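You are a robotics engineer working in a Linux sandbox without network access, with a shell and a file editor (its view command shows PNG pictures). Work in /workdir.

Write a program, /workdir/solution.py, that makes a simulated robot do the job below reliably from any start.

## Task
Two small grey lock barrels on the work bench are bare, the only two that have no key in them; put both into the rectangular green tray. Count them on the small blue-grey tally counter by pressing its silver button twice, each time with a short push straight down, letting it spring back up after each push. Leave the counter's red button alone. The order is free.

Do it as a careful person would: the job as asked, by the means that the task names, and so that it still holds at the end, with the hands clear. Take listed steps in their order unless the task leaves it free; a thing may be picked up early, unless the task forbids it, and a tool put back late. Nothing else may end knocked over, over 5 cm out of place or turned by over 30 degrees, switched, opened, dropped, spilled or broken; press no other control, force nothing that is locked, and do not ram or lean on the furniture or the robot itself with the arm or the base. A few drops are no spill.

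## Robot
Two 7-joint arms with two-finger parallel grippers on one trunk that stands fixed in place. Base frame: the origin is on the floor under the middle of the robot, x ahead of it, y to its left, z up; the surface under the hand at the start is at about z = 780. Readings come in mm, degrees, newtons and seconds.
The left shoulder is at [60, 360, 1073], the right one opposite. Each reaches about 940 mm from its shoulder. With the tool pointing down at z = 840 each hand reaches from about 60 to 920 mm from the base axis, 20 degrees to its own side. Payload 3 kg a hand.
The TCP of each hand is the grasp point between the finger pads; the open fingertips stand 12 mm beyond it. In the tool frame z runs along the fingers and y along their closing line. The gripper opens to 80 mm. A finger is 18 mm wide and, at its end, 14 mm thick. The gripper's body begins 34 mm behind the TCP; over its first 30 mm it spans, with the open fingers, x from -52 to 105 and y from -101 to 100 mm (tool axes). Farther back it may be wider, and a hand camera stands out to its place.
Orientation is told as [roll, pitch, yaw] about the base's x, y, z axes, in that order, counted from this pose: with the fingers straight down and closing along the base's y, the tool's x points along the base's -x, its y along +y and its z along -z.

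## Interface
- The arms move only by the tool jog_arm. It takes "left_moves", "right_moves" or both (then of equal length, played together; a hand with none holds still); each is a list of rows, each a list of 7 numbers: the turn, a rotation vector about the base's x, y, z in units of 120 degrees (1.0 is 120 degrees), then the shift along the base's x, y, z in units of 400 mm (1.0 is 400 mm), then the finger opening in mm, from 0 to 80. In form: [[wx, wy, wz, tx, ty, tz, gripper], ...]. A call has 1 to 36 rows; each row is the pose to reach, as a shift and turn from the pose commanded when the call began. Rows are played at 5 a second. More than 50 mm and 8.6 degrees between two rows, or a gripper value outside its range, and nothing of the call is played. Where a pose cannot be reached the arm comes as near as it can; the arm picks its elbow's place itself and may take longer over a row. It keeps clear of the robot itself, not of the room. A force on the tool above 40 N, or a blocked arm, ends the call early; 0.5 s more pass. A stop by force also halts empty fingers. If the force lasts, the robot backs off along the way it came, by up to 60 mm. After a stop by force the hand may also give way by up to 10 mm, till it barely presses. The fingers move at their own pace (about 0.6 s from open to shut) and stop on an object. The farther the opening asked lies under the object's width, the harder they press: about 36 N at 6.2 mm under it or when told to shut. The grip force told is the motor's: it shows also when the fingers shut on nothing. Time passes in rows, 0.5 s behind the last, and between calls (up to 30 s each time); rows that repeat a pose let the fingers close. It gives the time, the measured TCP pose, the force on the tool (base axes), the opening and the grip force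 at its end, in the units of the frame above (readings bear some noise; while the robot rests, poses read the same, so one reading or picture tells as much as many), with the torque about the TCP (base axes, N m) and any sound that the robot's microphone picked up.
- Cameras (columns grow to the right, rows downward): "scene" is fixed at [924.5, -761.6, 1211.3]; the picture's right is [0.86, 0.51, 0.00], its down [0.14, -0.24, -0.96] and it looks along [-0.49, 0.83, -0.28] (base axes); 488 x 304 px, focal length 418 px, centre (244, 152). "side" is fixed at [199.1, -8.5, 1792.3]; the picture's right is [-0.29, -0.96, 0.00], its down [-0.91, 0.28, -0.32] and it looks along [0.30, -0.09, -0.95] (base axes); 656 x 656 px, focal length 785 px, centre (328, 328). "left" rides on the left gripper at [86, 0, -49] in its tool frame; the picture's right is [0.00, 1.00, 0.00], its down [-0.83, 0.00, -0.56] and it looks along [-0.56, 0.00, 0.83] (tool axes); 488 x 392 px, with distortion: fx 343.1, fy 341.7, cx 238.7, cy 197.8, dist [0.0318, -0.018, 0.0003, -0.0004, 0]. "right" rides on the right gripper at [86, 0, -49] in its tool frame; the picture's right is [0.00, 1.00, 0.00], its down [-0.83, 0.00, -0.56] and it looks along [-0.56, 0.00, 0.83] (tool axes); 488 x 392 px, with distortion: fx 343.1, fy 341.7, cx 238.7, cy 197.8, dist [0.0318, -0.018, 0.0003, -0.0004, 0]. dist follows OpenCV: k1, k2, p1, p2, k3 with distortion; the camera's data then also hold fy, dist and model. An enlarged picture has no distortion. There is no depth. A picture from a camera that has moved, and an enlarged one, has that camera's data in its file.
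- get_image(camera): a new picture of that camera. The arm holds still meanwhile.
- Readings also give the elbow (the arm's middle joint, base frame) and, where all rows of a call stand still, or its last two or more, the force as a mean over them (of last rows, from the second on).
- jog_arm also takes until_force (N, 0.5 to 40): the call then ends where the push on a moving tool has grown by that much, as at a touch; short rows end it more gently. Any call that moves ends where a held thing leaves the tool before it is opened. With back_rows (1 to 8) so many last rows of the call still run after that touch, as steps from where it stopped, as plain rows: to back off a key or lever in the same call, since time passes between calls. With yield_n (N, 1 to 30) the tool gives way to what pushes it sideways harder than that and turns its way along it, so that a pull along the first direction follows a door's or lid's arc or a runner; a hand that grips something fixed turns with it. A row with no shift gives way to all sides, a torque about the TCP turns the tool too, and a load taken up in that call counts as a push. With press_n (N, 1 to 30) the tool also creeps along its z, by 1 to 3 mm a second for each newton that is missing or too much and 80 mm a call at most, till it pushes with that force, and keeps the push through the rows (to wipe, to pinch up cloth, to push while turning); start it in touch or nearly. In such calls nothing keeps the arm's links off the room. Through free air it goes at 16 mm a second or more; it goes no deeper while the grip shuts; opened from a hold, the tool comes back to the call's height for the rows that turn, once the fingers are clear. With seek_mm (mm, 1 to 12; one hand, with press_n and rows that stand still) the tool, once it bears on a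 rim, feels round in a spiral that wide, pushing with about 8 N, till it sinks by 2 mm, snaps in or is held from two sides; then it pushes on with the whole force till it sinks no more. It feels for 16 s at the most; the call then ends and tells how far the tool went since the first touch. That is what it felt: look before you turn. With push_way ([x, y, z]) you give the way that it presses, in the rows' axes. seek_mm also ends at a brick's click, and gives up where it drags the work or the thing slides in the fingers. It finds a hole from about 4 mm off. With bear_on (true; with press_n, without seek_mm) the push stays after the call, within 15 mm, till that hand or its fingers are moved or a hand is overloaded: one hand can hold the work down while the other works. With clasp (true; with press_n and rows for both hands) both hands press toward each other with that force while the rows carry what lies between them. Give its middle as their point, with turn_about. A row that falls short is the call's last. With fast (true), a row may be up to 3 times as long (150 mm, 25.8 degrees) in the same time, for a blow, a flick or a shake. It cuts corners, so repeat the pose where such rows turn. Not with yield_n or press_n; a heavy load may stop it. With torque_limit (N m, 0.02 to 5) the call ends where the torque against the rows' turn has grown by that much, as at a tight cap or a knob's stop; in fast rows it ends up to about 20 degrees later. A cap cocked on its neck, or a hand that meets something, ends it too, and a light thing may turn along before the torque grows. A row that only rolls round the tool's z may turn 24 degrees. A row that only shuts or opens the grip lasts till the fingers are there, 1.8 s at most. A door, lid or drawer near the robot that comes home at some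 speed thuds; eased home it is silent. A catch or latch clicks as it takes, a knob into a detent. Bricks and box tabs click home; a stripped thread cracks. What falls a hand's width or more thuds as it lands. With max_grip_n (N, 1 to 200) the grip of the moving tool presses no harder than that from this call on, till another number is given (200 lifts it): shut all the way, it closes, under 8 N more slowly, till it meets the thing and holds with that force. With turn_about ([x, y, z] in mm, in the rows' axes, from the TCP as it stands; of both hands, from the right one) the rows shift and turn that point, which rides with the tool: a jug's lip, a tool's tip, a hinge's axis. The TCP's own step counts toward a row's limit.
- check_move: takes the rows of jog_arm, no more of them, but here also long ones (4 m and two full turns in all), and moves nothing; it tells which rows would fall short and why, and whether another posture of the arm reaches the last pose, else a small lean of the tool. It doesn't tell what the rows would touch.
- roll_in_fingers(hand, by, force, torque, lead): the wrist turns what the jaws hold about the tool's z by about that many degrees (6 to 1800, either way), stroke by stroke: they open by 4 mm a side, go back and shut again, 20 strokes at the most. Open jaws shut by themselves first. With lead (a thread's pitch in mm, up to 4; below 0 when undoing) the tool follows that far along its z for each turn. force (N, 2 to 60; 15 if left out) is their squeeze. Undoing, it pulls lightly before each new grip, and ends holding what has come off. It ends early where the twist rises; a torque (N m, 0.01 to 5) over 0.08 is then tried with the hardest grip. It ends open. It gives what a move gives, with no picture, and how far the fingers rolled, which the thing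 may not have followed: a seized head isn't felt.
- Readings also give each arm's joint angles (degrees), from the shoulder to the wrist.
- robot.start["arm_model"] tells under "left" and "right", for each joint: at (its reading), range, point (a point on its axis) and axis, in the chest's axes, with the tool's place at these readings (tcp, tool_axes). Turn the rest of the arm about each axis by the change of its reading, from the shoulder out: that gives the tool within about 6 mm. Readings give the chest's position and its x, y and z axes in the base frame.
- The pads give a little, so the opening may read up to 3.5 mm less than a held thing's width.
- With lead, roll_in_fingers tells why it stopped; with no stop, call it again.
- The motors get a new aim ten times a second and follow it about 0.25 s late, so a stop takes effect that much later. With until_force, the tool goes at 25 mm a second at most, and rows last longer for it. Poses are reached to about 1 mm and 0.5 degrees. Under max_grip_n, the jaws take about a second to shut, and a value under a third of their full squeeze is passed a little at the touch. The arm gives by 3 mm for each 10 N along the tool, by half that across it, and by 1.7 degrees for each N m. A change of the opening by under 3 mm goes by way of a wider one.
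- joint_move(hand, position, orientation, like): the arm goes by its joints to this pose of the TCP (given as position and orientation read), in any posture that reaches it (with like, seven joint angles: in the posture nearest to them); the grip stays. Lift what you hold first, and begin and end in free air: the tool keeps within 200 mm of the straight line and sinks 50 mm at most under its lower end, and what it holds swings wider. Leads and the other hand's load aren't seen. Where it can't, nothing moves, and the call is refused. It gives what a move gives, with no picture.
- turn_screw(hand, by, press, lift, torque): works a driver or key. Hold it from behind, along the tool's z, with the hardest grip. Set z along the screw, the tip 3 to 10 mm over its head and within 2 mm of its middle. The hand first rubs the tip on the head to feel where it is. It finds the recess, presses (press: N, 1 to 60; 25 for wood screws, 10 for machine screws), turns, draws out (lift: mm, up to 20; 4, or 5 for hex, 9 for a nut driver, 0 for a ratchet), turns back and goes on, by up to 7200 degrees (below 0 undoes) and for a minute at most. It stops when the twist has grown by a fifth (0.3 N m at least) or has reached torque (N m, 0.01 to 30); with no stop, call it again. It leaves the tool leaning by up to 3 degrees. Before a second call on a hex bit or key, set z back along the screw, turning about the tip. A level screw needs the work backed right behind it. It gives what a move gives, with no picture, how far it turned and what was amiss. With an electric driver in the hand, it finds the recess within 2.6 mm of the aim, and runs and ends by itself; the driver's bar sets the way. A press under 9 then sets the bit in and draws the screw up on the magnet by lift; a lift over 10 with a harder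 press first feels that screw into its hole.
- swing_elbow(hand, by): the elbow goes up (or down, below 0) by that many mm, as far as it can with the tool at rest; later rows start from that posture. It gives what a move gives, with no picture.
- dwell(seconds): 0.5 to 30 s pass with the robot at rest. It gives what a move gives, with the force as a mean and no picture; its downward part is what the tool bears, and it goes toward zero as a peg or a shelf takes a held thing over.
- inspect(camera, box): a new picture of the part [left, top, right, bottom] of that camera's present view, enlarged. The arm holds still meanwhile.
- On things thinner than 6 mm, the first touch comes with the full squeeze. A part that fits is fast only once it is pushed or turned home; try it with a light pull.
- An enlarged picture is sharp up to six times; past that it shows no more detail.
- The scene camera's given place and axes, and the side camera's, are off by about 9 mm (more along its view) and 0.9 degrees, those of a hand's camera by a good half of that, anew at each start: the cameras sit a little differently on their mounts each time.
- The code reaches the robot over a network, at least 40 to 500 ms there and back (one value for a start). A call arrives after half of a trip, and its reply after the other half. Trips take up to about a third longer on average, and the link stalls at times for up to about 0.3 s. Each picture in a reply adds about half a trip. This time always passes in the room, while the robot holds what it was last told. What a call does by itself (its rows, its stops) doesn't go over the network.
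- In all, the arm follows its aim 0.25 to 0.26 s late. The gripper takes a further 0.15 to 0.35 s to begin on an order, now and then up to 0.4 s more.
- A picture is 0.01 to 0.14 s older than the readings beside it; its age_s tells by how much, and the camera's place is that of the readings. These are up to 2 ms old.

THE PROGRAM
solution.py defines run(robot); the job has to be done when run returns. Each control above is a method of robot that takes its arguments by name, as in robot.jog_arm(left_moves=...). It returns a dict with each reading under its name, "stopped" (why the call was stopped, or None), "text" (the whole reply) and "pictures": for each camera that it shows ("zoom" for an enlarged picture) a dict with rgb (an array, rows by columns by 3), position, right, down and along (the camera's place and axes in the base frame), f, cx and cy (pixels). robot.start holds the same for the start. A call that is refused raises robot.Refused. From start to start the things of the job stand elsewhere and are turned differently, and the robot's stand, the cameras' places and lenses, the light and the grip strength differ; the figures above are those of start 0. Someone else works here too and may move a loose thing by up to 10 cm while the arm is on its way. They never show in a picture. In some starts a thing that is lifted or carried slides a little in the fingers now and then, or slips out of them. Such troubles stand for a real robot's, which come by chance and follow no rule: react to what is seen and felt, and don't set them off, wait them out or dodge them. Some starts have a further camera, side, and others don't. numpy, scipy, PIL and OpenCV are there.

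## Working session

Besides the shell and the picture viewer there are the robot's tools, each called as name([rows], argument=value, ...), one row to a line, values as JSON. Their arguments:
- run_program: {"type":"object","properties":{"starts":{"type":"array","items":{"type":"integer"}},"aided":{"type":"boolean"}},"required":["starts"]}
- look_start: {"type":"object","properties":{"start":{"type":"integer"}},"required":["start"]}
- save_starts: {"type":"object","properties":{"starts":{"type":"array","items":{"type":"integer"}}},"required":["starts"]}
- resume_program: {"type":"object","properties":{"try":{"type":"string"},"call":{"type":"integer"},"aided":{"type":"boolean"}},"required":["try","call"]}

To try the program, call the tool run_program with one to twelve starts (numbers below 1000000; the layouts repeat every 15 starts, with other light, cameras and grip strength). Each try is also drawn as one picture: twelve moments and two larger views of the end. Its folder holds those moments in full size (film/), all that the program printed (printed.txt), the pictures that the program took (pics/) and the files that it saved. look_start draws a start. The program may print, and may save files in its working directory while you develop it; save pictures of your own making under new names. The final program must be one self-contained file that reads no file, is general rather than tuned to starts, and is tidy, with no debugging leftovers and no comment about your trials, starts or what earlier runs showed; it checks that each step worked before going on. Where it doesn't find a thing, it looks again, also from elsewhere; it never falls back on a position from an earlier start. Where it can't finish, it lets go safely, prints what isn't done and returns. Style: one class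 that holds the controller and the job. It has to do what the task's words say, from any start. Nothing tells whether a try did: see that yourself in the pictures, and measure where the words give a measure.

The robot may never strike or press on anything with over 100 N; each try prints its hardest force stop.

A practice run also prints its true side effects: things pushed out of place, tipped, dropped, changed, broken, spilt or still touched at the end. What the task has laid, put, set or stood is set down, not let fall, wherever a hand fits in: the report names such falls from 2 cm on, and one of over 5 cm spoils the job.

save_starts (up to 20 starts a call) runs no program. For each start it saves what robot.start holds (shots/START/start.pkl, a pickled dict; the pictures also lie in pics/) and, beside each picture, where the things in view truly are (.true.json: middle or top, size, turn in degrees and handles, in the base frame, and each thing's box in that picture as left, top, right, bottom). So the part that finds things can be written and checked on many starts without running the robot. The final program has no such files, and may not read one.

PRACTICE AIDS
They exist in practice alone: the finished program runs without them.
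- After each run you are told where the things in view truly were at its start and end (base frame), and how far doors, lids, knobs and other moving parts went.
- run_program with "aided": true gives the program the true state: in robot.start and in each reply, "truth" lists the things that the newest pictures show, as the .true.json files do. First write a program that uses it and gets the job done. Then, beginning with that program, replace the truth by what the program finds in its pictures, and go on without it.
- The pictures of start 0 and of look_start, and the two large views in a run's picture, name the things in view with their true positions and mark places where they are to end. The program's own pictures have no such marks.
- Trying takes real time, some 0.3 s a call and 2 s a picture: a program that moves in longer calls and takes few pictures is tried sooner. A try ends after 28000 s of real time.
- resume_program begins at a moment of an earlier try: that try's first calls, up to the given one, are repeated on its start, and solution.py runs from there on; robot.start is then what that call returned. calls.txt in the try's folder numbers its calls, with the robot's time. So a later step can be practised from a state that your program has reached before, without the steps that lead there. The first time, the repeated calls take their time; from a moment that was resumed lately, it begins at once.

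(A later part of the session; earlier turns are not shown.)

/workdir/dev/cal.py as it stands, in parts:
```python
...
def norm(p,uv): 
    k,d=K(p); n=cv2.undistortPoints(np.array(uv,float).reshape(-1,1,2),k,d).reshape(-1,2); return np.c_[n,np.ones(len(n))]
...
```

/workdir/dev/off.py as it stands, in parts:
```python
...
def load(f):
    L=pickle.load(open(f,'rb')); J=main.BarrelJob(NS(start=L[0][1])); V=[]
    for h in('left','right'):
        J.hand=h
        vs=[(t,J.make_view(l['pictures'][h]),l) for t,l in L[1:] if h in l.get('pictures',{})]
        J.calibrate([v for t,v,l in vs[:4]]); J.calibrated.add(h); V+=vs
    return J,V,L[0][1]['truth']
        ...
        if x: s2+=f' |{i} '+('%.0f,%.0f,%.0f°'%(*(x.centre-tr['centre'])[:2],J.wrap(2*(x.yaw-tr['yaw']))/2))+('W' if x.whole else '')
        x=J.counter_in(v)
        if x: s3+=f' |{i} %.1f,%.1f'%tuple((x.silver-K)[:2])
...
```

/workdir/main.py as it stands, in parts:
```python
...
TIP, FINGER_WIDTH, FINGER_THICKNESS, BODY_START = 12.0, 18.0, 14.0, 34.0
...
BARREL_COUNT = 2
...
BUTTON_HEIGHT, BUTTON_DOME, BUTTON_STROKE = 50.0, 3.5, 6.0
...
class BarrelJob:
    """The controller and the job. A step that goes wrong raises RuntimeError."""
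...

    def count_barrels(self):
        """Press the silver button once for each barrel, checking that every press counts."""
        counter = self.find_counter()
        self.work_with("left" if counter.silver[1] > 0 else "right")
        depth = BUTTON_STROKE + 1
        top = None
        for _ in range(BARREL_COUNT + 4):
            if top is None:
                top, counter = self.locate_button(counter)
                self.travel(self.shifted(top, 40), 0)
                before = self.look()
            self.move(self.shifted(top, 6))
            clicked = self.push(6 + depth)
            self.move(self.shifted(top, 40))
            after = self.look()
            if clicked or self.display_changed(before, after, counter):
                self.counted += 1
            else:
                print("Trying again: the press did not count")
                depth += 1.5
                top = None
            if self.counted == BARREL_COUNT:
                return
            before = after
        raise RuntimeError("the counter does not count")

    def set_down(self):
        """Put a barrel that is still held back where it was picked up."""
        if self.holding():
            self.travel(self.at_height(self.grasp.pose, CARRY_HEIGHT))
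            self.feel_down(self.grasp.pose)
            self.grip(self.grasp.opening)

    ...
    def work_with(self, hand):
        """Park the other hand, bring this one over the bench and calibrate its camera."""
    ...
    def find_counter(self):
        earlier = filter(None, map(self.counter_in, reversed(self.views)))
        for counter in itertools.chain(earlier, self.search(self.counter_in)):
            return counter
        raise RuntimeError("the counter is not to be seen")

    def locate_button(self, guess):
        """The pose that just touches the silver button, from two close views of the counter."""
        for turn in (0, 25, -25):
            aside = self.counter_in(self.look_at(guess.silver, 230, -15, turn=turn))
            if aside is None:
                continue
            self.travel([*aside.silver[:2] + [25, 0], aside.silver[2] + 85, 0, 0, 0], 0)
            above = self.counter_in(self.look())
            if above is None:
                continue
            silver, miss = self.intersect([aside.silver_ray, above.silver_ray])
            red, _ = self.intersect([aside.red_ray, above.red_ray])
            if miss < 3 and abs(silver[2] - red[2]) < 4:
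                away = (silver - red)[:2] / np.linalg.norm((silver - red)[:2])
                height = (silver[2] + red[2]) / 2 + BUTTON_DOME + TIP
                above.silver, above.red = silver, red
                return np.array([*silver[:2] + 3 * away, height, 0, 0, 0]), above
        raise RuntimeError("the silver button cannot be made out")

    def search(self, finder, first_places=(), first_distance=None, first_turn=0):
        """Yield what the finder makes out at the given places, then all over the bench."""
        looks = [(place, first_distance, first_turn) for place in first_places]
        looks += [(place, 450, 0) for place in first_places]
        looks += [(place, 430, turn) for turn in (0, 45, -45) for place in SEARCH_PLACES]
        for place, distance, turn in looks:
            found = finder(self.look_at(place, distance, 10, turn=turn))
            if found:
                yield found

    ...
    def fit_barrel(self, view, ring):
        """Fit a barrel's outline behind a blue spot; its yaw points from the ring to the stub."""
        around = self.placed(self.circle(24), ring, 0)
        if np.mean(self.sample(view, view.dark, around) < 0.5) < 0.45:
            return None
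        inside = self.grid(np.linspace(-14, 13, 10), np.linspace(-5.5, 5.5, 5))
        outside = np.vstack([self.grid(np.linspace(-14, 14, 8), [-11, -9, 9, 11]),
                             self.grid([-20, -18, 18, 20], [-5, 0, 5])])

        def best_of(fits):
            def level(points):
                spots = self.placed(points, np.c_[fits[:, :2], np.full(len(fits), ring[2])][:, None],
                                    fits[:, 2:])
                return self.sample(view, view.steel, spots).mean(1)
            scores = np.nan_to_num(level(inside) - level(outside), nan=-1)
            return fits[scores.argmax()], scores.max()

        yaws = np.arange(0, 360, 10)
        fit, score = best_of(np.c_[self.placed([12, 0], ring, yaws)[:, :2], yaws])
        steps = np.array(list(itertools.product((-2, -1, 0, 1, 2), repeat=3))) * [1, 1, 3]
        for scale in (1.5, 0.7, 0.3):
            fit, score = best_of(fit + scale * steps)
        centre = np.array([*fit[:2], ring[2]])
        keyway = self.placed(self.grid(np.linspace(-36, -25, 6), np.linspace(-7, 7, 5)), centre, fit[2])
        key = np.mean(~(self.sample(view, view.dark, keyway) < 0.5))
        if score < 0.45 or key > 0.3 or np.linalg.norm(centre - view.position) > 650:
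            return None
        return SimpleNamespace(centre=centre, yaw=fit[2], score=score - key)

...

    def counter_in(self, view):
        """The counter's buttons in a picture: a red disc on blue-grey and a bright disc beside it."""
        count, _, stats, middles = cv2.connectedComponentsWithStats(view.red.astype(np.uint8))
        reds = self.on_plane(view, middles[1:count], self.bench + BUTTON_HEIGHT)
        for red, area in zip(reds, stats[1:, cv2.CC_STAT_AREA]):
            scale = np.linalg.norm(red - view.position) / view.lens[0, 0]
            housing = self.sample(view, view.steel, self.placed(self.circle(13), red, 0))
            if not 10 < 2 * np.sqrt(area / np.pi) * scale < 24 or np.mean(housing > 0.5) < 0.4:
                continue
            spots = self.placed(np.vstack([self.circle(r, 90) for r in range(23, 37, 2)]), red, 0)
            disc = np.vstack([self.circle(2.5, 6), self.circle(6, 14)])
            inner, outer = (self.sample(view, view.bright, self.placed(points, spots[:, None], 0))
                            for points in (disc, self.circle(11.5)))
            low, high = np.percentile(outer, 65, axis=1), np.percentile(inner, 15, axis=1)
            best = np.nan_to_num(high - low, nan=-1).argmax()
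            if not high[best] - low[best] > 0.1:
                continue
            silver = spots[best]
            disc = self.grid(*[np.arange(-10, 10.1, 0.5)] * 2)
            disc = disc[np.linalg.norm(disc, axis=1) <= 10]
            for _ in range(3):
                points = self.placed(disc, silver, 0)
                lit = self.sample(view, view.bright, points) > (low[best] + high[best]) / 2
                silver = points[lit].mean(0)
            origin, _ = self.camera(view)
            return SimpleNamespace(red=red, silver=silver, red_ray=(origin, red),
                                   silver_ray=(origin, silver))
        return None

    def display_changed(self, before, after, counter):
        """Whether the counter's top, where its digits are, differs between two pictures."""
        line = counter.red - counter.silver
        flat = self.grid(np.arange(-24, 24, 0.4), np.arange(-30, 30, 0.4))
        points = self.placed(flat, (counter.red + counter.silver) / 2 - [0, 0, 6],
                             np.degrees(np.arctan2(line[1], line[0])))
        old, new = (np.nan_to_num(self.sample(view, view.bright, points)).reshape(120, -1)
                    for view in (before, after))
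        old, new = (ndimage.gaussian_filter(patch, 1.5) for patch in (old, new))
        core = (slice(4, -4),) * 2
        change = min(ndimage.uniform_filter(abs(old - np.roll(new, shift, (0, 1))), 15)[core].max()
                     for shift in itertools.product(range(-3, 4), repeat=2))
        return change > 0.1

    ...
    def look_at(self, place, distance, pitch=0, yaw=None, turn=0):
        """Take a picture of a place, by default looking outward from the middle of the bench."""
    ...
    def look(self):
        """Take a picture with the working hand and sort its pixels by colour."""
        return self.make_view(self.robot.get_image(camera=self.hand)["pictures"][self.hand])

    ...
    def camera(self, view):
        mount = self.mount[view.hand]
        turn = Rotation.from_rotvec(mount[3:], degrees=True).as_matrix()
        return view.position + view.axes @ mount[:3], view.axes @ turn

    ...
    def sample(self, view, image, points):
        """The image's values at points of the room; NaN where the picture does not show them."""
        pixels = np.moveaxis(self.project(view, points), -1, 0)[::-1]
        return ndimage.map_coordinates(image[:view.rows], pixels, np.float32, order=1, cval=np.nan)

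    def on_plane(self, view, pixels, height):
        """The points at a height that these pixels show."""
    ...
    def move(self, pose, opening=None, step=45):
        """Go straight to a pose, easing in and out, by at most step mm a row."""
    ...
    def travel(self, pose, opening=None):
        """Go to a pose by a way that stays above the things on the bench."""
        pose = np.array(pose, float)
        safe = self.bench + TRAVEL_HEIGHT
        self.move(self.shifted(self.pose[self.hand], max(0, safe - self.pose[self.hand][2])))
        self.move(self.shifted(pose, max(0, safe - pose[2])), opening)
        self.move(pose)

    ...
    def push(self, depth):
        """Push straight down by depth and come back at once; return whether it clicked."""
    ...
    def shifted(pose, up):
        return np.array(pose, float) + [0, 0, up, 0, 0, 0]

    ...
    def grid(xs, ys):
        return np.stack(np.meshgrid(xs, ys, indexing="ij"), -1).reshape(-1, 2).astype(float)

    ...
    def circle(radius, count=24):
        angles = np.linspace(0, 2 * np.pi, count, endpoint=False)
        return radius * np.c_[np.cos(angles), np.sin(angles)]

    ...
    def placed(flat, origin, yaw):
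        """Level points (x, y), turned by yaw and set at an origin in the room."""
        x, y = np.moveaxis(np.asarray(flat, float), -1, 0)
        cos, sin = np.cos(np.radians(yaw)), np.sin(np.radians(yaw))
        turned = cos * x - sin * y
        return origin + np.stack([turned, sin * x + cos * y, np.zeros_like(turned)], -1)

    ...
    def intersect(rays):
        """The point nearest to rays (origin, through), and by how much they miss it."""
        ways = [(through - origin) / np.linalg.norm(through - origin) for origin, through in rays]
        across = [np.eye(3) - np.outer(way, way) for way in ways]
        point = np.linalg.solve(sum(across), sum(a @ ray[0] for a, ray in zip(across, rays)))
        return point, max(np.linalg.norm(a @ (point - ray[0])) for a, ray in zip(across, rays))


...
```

View /workdir/dev/a.png

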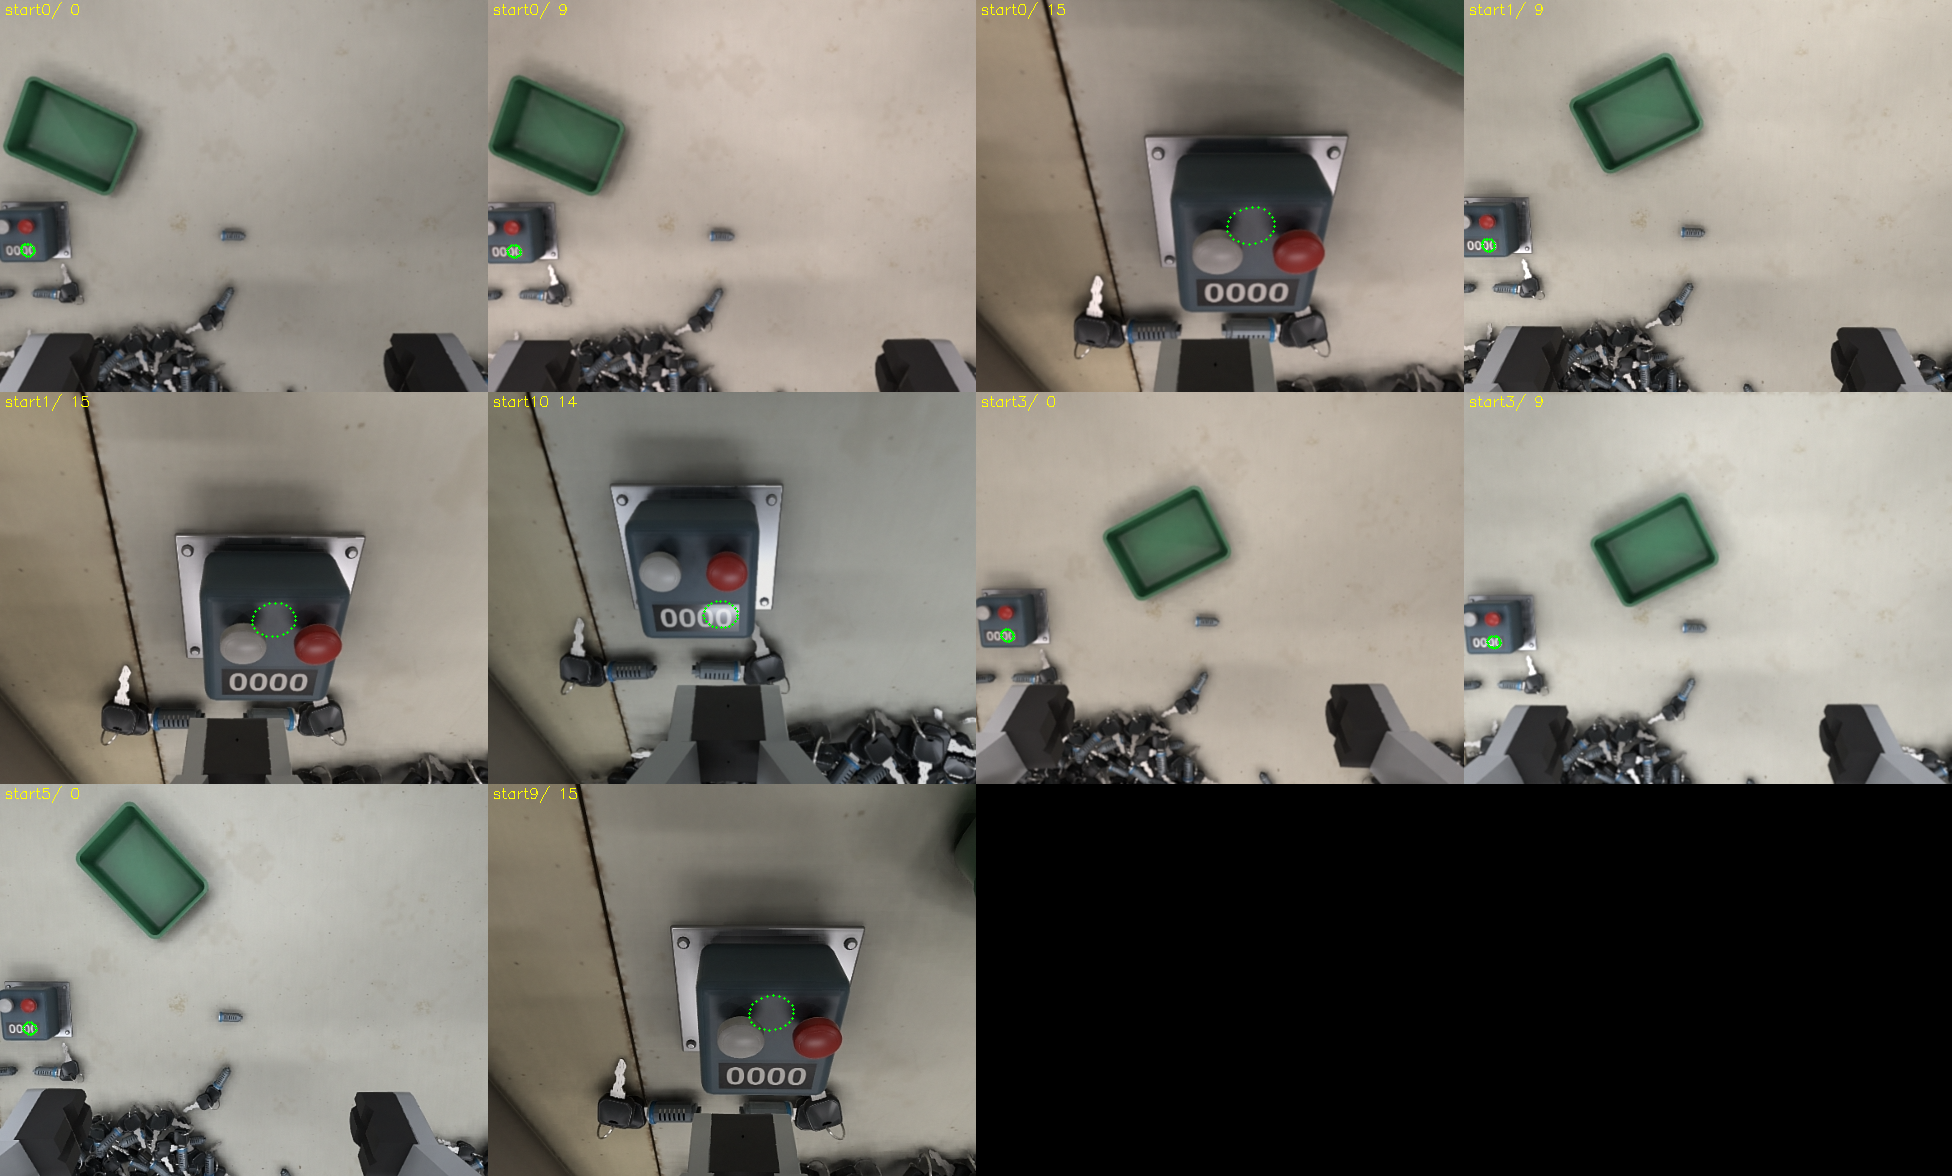

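```bash
cd /workdir && python3 - <<'E'
s=open('main.py').read()
a=s.index("    def counter_in(self, view):"); b=s.index("    def display_changed(")
new='''    def counter_in(self, view):
        """The counter in a picture, known by its red button on a blue-grey housing."""
        count, _, stats, middles = cv2.connectedComponentsWithStats(view.red.astype(np.uint8))
        reds = self.on_plane(view, middles[1:count], self.bench + BUTTON_HEIGHT)
        for red, area in zip(reds, stats[1:, cv2.CC_STAT_AREA]):
            scale = np.linalg.norm(red - view.position) / view.lens[0, 0]
            housing = self.sample(view, view.steel, self.placed(self.circle(13), red, 0))
            if 10 < 2 * np.sqrt(area / np.pi) * scale < 24 and np.mean(housing > 0.5) > 0.4:
                return SimpleNamespace(red=red, eye=self.camera(view)[0])
        return None

    def buttons_in(self, view):
        """The counter in a close picture, with the evenly bright disc beside its red button."""
        counter = self.counter_in(view)
        if counter is None:
            return None
        flat = np.vstack([self.circle(radius, 120) for radius in range(23, 37)])
        spots = self.placed(flat, counter.red, 0)
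        inner, outer = (self.sample(view, view.bright, self.placed(points, spots[:, None], 0))
                        for points in (np.vstack([self.circle(3, 8), self.circle(6, 16)]),
                                       self.circle(11.5)))
        darkest, brightest = inner.min(1), inner.max(1)
        surround = np.percentile(outer, 60, axis=1)
        contrast = np.nan_to_num((1.25 * darkest - 0.25 * brightest - surround) / brightest, nan=-1)
        best = contrast.argmax()
        counter.contrast=contrast[best]; counter.second=contrast[np.linalg.norm(spots-spots[best],axis=1)>8].max()
        if contrast[best] < 0.15:
            return None
        counter.silver = spots[best]
        disc = self.grid(*[np.arange(-10, 10.1, 0.5)] * 2)
        disc = disc[np.linalg.norm(disc, axis=1) <= 10]
        for _ in range(3):
            points = self.placed(disc, counter.silver, 0)
            lit = self.sample(view, view.bright, points) > (darkest[best] + surround[best]) / 2
            counter.silver = points[lit].mean(0)
        return counter

'''
s=s[:a]+new+s[b:]
open('main.py','w').write(s)
E
cat > dev/ctr.py <<'E'
import sys; sys.path.insert(0,'dev')
from off import *
for f in sorted(glob.glob('runs/004_*/log.pkl')):
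    J,V,T=load(f); K=np.array([x for x in T if x['name']=='count key'][0]['centre']); s=f[9:16]
    for i,(t,v,l) in enumerate(V):
        x=J.buttons_in(v)
        if x: s+=f' |{i} %.1f,%.1f c%.2f/%.2f'%(*(x.silver-K)[:2],x.contrast,x.second)
        elif J.counter_in(v): s+=f' |{i} red'
    print(s)
E
python3 dev/ctr.py
```

```text
start0/ |0 red |9 red |13 1.1,-1.4 c0.30/-0.14 |14 1.8,0.1 c0.29/-0.02 |15 red
start1/ |0 0.9,-2.8 c0.38/-0.04 |9 red |13 1.8,-1.4 c0.32/-0.11 |14 2.2,-0.1 c0.29/-0.01 |15 red
start10 |0 0.9,-2.1 c0.39/-0.08 |9 -0.2,-1.4 c0.41/-0.09 |13 0.6,-0.3 c0.31/-0.11 |14 0.1,0.1 c0.23/0.10 |15 red
start11 |9 red |13 -1.3,0.3 c0.33/-0.11 |14 -1.3,-0.2 c0.28/-0.02 |15 -0.8,-0.4 c0.20/-0.03
start3/ |0 red |9 red |13 0.6,-1.4 c0.31/-0.11 |14 0.5,-0.4 c0.28/0.00 |15 1.2,-0.1 c0.18/-0.03
start5/ |0 red |9 0.4,-0.5 c0.31/-0.09 |13 0.6,-0.1 c0.32/-0.10 |14 1.0,0.3 c0.29/-0.02 |15 1.5,1.0 c0.18/-0.04
start6/ |0 1.4,-1.9 c0.40/-0.01 |9 0.9,-1.3 c0.40/-0.03 |13 0.8,-0.0 c0.36/-0.08 |14 0.9,0.9 c0.31/-0.03 |15 1.5,1.3 c0.17/-0.04
start9/ |13 0.2,-0.3 c0.33/-0.09 |14 0.0,0.4 c0.25/-0.00 |15 red
```

```bash
cd /workdir && python3 - <<'E'
s=open('main.py').read()
s=s.replace("        counter.contrast=contrast[best]; counter.second=contrast[np.linalg.norm(spots-spots[best],axis=1)>8].max()\n","")
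s=s.replace("if contrast[best] < 0.15:","if contrast[best] < 0.14:")
a=s.index("        def best_of(fits):"); b=s.index("        yaws = np.arange(0, 360, 10)")
s=s[:a]+'''        def best_of(fits):
            centres = np.c_[fits[:, :2], np.full(len(fits), ring[2])][:, None]
            along = self.placed([1, 0], np.zeros(3), fits[:, 2:])
            across = np.cross(along, centres - view.position)
            across /= np.linalg.norm(across, axis=-1, keepdims=True)
            within, beside = (
                self.sample(view, view.steel, centres + flat[:, :1] * along + flat[:, 1:] * across)
                for flat in (inside, outside))
            scores = np.nan_to_num(within.mean(1) - beside.mean(1), nan=-1)
            return fits[scores.argmax()], scores.max()

'''+s[b:]
s=s.replace("if score < 0.45 or key > 0.3","if score < 0.55 or key > 0.3")

a=s.index("    def count_barrels(self):"); b=s.index("    def set_down(self):")
s=s[:a]+'''    def count_barrels(self):
        """Press the silver button once for each barrel, checking that every press counts."""
        counter = self.find_counter()
        self.work_with("left" if counter.red[1] > 0 else "right")
        depth = BUTTON_STROKE + 1
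        top = None
        for _ in range(BARREL_COUNT + 4):
            if top is None:
                top, counter = self.locate_button(counter)
                self.travel(self.shifted(top, 70), 0)
                before = self.look()
            self.move(self.shifted(top, 6), step=25)
            clicked = self.push(6 + depth)
            self.move(self.shifted(top, 70))
            after = self.look()
            if clicked or self.display_changed(before, after, counter):
                self.counted += 1
            else:
                print("Trying again: the press did not count")
                depth += 1.5
                top = None
            if self.counted == BARREL_COUNT:
                return
            before = after
        raise RuntimeError("the counter does not count")

'''+s[b:]
a=s.index("    def locate_button(self, guess):"); b=s.index("    def search(self")
s=s[:a]+'''    def locate_button(self, guess):
        """The pose that just touches the silver button, from two close views of the counter."""
        for turn, sideways in ((0, 0), (25, 20), (-25, -20)):
            aside = self.buttons_in(self.look_at(guess.red, 230, -15, turn=turn))
            if aside is None:
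                continue
            self.travel([*aside.silver + [10, sideways, 85], 0, 0, 0], 0)
            above = self.buttons_in(self.look())
            if above is None:
                continue
            silver, miss = self.intersect([(seen.eye, seen.silver) for seen in (aside, above)])
            red, _ = self.intersect([(seen.eye, seen.red) for seen in (aside, above)])
            if miss < 3 and abs(silver[2] - red[2]) < 4:
                away = (silver - red)[:2] / np.linalg.norm((silver - red)[:2])
                height = (silver[2] + red[2]) / 2 + BUTTON_DOME + TIP
                above.silver, above.red = silver, red
                return np.array([*silver[:2] + 3 * away, height, 0, 0, 0]), above
        raise RuntimeError("the silver button cannot be made out")

'''+s[b:]
open('main.py','w').write(s)
s=open('dev/off.py').read().replace("x=J.counter_in(v)","x=J.buttons_in(v)"); open('dev/off.py','w').write(s)
E
python3 dev/off.py | grep -E '^bar'
```

```text
bar  |0 -1,-1,4°(0.86) |1 0,-3,3°(0.84) |2 -0,-0,4°(0.81) |3 0,2,1°(0.85) |4 -0,-2,-1°(0.85) 5,2,0°(0.62) |5 -0,-0,3°(0.89) |6 0,-1,4°(0.95) |7 0,3,-2°(0.88) |8 1,1,-4°(0.91) |9 0,-1,3°(0.82) |10 1,-2,-3°(0.82) |11 -0,-0,4°(0.76) |12 0,1,-1°(0.81) |13 |14 |15 0.1s
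bar  |0 1,-2,-4°(0.80) |1 2,-3,-4°(0.78) |2 0,-1,6°(0.77) |3 0,1,2°(0.79) |4 -0,-2,5°(0.83) 5,2,2°(0.78) |5 0,-1,0°(0.82) |6 0,-0,3°(0.89) |7 1,1,-2°(0.84) |8 1,1,-5°(0.84) |9 0,-1,3°(0.79) |10 0,-3,1°(0.83) |11 -0,-1,5°(0.79) |12 0,1,3°(0.78) |13 |14 |15 0.2s
bar  |0 -0,-0,4°(0.85) |1 -0,-2,2°(0.87) |2 0,0,4°(0.90) |3 -0,2,2°(0.83) |4 -0,-1,1°(0.88) |5 0,-0,2°(0.92) |6 0,-0,4°(0.93) |7 0,1,-1°(0.92) |8 1,1,-4°(0.89) |9 -1,-0,3°(0.86) |10 -1,-1,2°(0.84) |11 -2,-0,2°(0.90) |12 -1,1,2°(0.84) |13 |14 |15 0.2s
bar  |0 2,-1,-1°(0.85) |1 1,-2,2°(0.84) |2 2,-1,4°(0.83) |3 1,1,3°(0.86) |4 4,-0,1°(0.87) 2,3,2°(0.80) |5 1,-1,4°(0.91) |6 -0,0,2°(0.91) |7 1,1,-3°(0.87) |8 -1,4,1°(0.83) |9 -1,-1,-2°(0.80) |10 -2,-1,-0°(0.84) |11 -4,-1,5°(0.84) |12 -2,-1,5°(0.79) |13 |14 |15 0.2s
bar  |0 -0,-2,3°(0.84) |1 0,-3,-2°(0.82) |2 -0,-1,4°(0.82) |3 0,0,2°(0.82) |4 -1,-2,4°(0.85) 4,1,2°(0.80) |5 -1,-1,4°(0.86) |6 -0,-2,5°(0.91) |7 1,0,-3°(0.88) |8 1,0,-2°(0.88) |9 -0,-1,-3°(0.84) |10 -1,-2,1°(0.84) |11 -2,-1,5°(0.85) |12 -1,0,1°(0.83) |13 |14 |15 0.2s
bar  |0 0,-0,2°(0.87) |1 0,-2,-0°(0.85) |2 -0,-0,4°(0.86) |3 -0,2,2°(0.86) |4 -0,-1,-0°(0.89) 3,3,0°(0.84) |5 0,2,-1°(0.89) |6 0,2,2°(0.92) |7 1,2,-3°(0.90) |8 1,2,-4°(0.91) |9 -0,-0,0°(0.83) |10 -1,-1,2°(0.84) |11 -1,0,5°(0.85) |12 -1,2,2°(0.83) |13 |14 |15 0.2s
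bar  |0 0,0,1°(0.88) |1 0,-1,2°(0.88) |2 -0,1,5°(0.92) |3 -0,3,1°(0.88) |4 0,-1,1°(0.91) |5 0,3,1°(0.91) |6 -0,2,3°(0.96) |7 1,2,-4°(0.93) |8 2,2,-4°(0.95) |9 -1,-0,4°(0.86) |10 -0,-1,1°(0.88) |11 -1,0,3°(0.83) |12 -0,2,2°(0.84) |13 |14 |15 0.2s
bar  |0 -0,-2,1°(0.86) |1 -0,-4,1°(0.83) |2 -1,-2,2°(0.91) |3 -0,0,4°(0.87) |4 -1,-2,1°(0.86) 3,2,-2°(0.83) |5 -1,-1,4°(0.91) |6 -1,-0,4°(0.96) |7 -0,1,-1°(0.93) |8 1,1,-3°(0.94) |9 -1,-1,1°(0.85) |10 -1,-2,2°(0.83) |11 -3,-0,3°(0.85) |12 -2,0,4°(0.84) |13 |14 |15 0.2s
```

```bash
cd /workdir && cat > dev/shim.py <<'E'


import pickle as _pickle, sys as _sys, time as _time, traceback as _tb
class _Logged:
    def __init__(s, robot):
        s._r = robot; s.start = robot.start; s.Refused = robot.Refused; s.log = [("start", {}, robot.start)]; s.f = open("trace.txt", "w")
    def __getattr__(s, name):
        def call(**kw):
            fr = _sys._getframe(1); chain = []
            while fr and len(chain) < 8:
                if not fr.f_code.co_name.startswith("<") and fr.f_code.co_name != "run": chain.append(fr.f_code.co_name)
                if fr.f_code.co_name == "run": break
                fr = fr.f_back
            tag = ">".join(reversed(chain))
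            l = getattr(s._r, name)(**kw); s.log.append((tag, kw, l))
            h = "left" if "left_moves" in kw else "right"
            if name == "jog_arm":
                s.f.write(f"{len(s.log)-1} t{l['time_s']} {tag} {h[0]} n{len(kw[h+'_moves'])} {l[h+'_position']} {l[h+'_orientation']} F{l[h+'_contact_force']} w{l[h+'_gripper_width']} q7={l[h+'_joint angles'][6]} {l['stopped'] or ''} {l.get('heard') or ''}\n")
            else:
                s.f.write(f"{len(s.log)-1} {tag} {name} {kw}\n")
            return l
        return call
def run(robot):
    r = _Logged(robot)
    import builtins
    def pr(*a):
        builtins.print(len(r.log) - 1, *a); r.f.write("## " + " ".join(map(str, a)) + "\n")
    globals()["print"] = pr
    job = BarrelJob(r)
    try:
        job.run()
    finally:
        r.f.write(f"mount {job.mount} bench {job.bench}\n"); r.f.close()
        _pickle.dump(r.log, open("log.pkl", "wb"))
E
cat > dev/build.sh <<'E'
cat /workdir/main.py /workdir/dev/shim.py > /workdir/solution.py
E
sh dev/build.sh; python3 -m pyflakes main.py 2>&1 | head
```

```text
python3.13: No module named pyflakes
```

run_program(starts=[0], aided=true)

```text
start 0: the program ran to its end; ended at 1112 s after 722 calls; force stops 0; side effects: none; picture: runs/005_start0/film.png
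truly, at the start (base frame, mm): lock barrel middle [784.0, 83.0, 786.0], turned -150.0 degrees; parts tray middle [394.0, -209.0, 797.0], turned -115.0 degrees; lock barrel middle [529.0, -7.0, 786.0], turned 87.0 degrees; count key middle [504.0, -293.0, 830.0], slid to -0.0 (shut 0.0, open 6.0); zero key middle [504.0, -264.0, 830.0], slid to -0.0 (shut 0.0, open 6.0); lock set middle [737.0, 270.0, 795.0], turned 104.0 degrees; lock set middle [645.0, -36.0, 789.0], turned 150.0 degrees; key pair middle [745.0, 294.0, 808.0], turned 15.0 degrees; key pair middle [779.0, 261.0, 795.0], turned 119.0 degrees; key pair middle [760.0, 279.0, 788.0], turned -30.0 degrees; key pair middle [792.0, 287.0, 803.0], turned 153.0 degrees; desk lamp middle [365.0, -551.0, 1008.0], turned 145.0 degrees; lock set middle [597.0, -252.0, 786.0], turned -95.0 degrees; lock set middle [597.0, -353.0, 786.0], turned 95.0 degrees; lock set middle [799.0, 293.0, 803.0], turned -12.0 degrees; lock set middle [768.0, -51.0, 804.0], turned 179.0 degrees
truly, at the end (base frame, mm): lock barrel middle [779.0, 80.0, 786.0], turned -147.0 degrees; parts tray middle [394.0, -209.0, 797.0], turned -115.0 degrees; lock barrel middle [394.0, -234.0, 790.0], turned 155.0 degrees; count key middle [504.0, -293.0, 830.0], slid to -0.0 (shut 0.0, open 6.0); lock set middle [645.0, -36.0, 789.0], turned 150.0 degrees; key pair middle [694.0, -98.0, 809.0], turned 79.0 degrees; lock set middle [704.0, -78.0, 799.0], turned 4.0 degrees
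truly, parts that move: count key slides from 0 (shut) to 6 (open) mm: -0 at the start, -0 to -0 on the way, -0 at the end; zero key slides from 0 (shut) to 6 (open) mm: -0 at the start, -0 to -0 on the way, -0 at the end; test lock turns from 0 (shut) to 90 (open) degrees: 0 at the start, 0 to 0 on the way, 0 at the end; spare key turns from -30 (shut) to 150 (open) degrees: -0 at the start, -0 to -0 on the way, -0 at the end; grease pump slides from 0 (shut) to 22 (open) mm: -0 at the start, -0 to -0 on the way, -0 at the end; spare key turns from -14 (shut) to 150 (open) degrees: -8 at the start, -8 to -8 on the way, -8 at the end; spare key turns from -30 (shut) to 150 (open) degrees: -0 at the start, -0 to -0 on the way, -0 at the end; spare key turns from -40 (shut) to 150 (open) degrees: 0.6 at the start, 0.6 to 0.6 on the way, 0.6 at the end
144 Trying again: the tray has been moved
206 Trying again: the tray has been moved
268 Trying again: the tray has been moved
330 Trying again: the tray has been moved
392 Trying again: the tray has been moved
454 Trying again: the tray has been moved
591 Trying again: the tray has been moved
653 Trying again: the tray has been moved
715 Trying again: the tray has been moved
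715 Giving up: the barrels are not all in the tray
722 Not done: 1 of 2 barrels in the tray, 0 of 2 counted.
```

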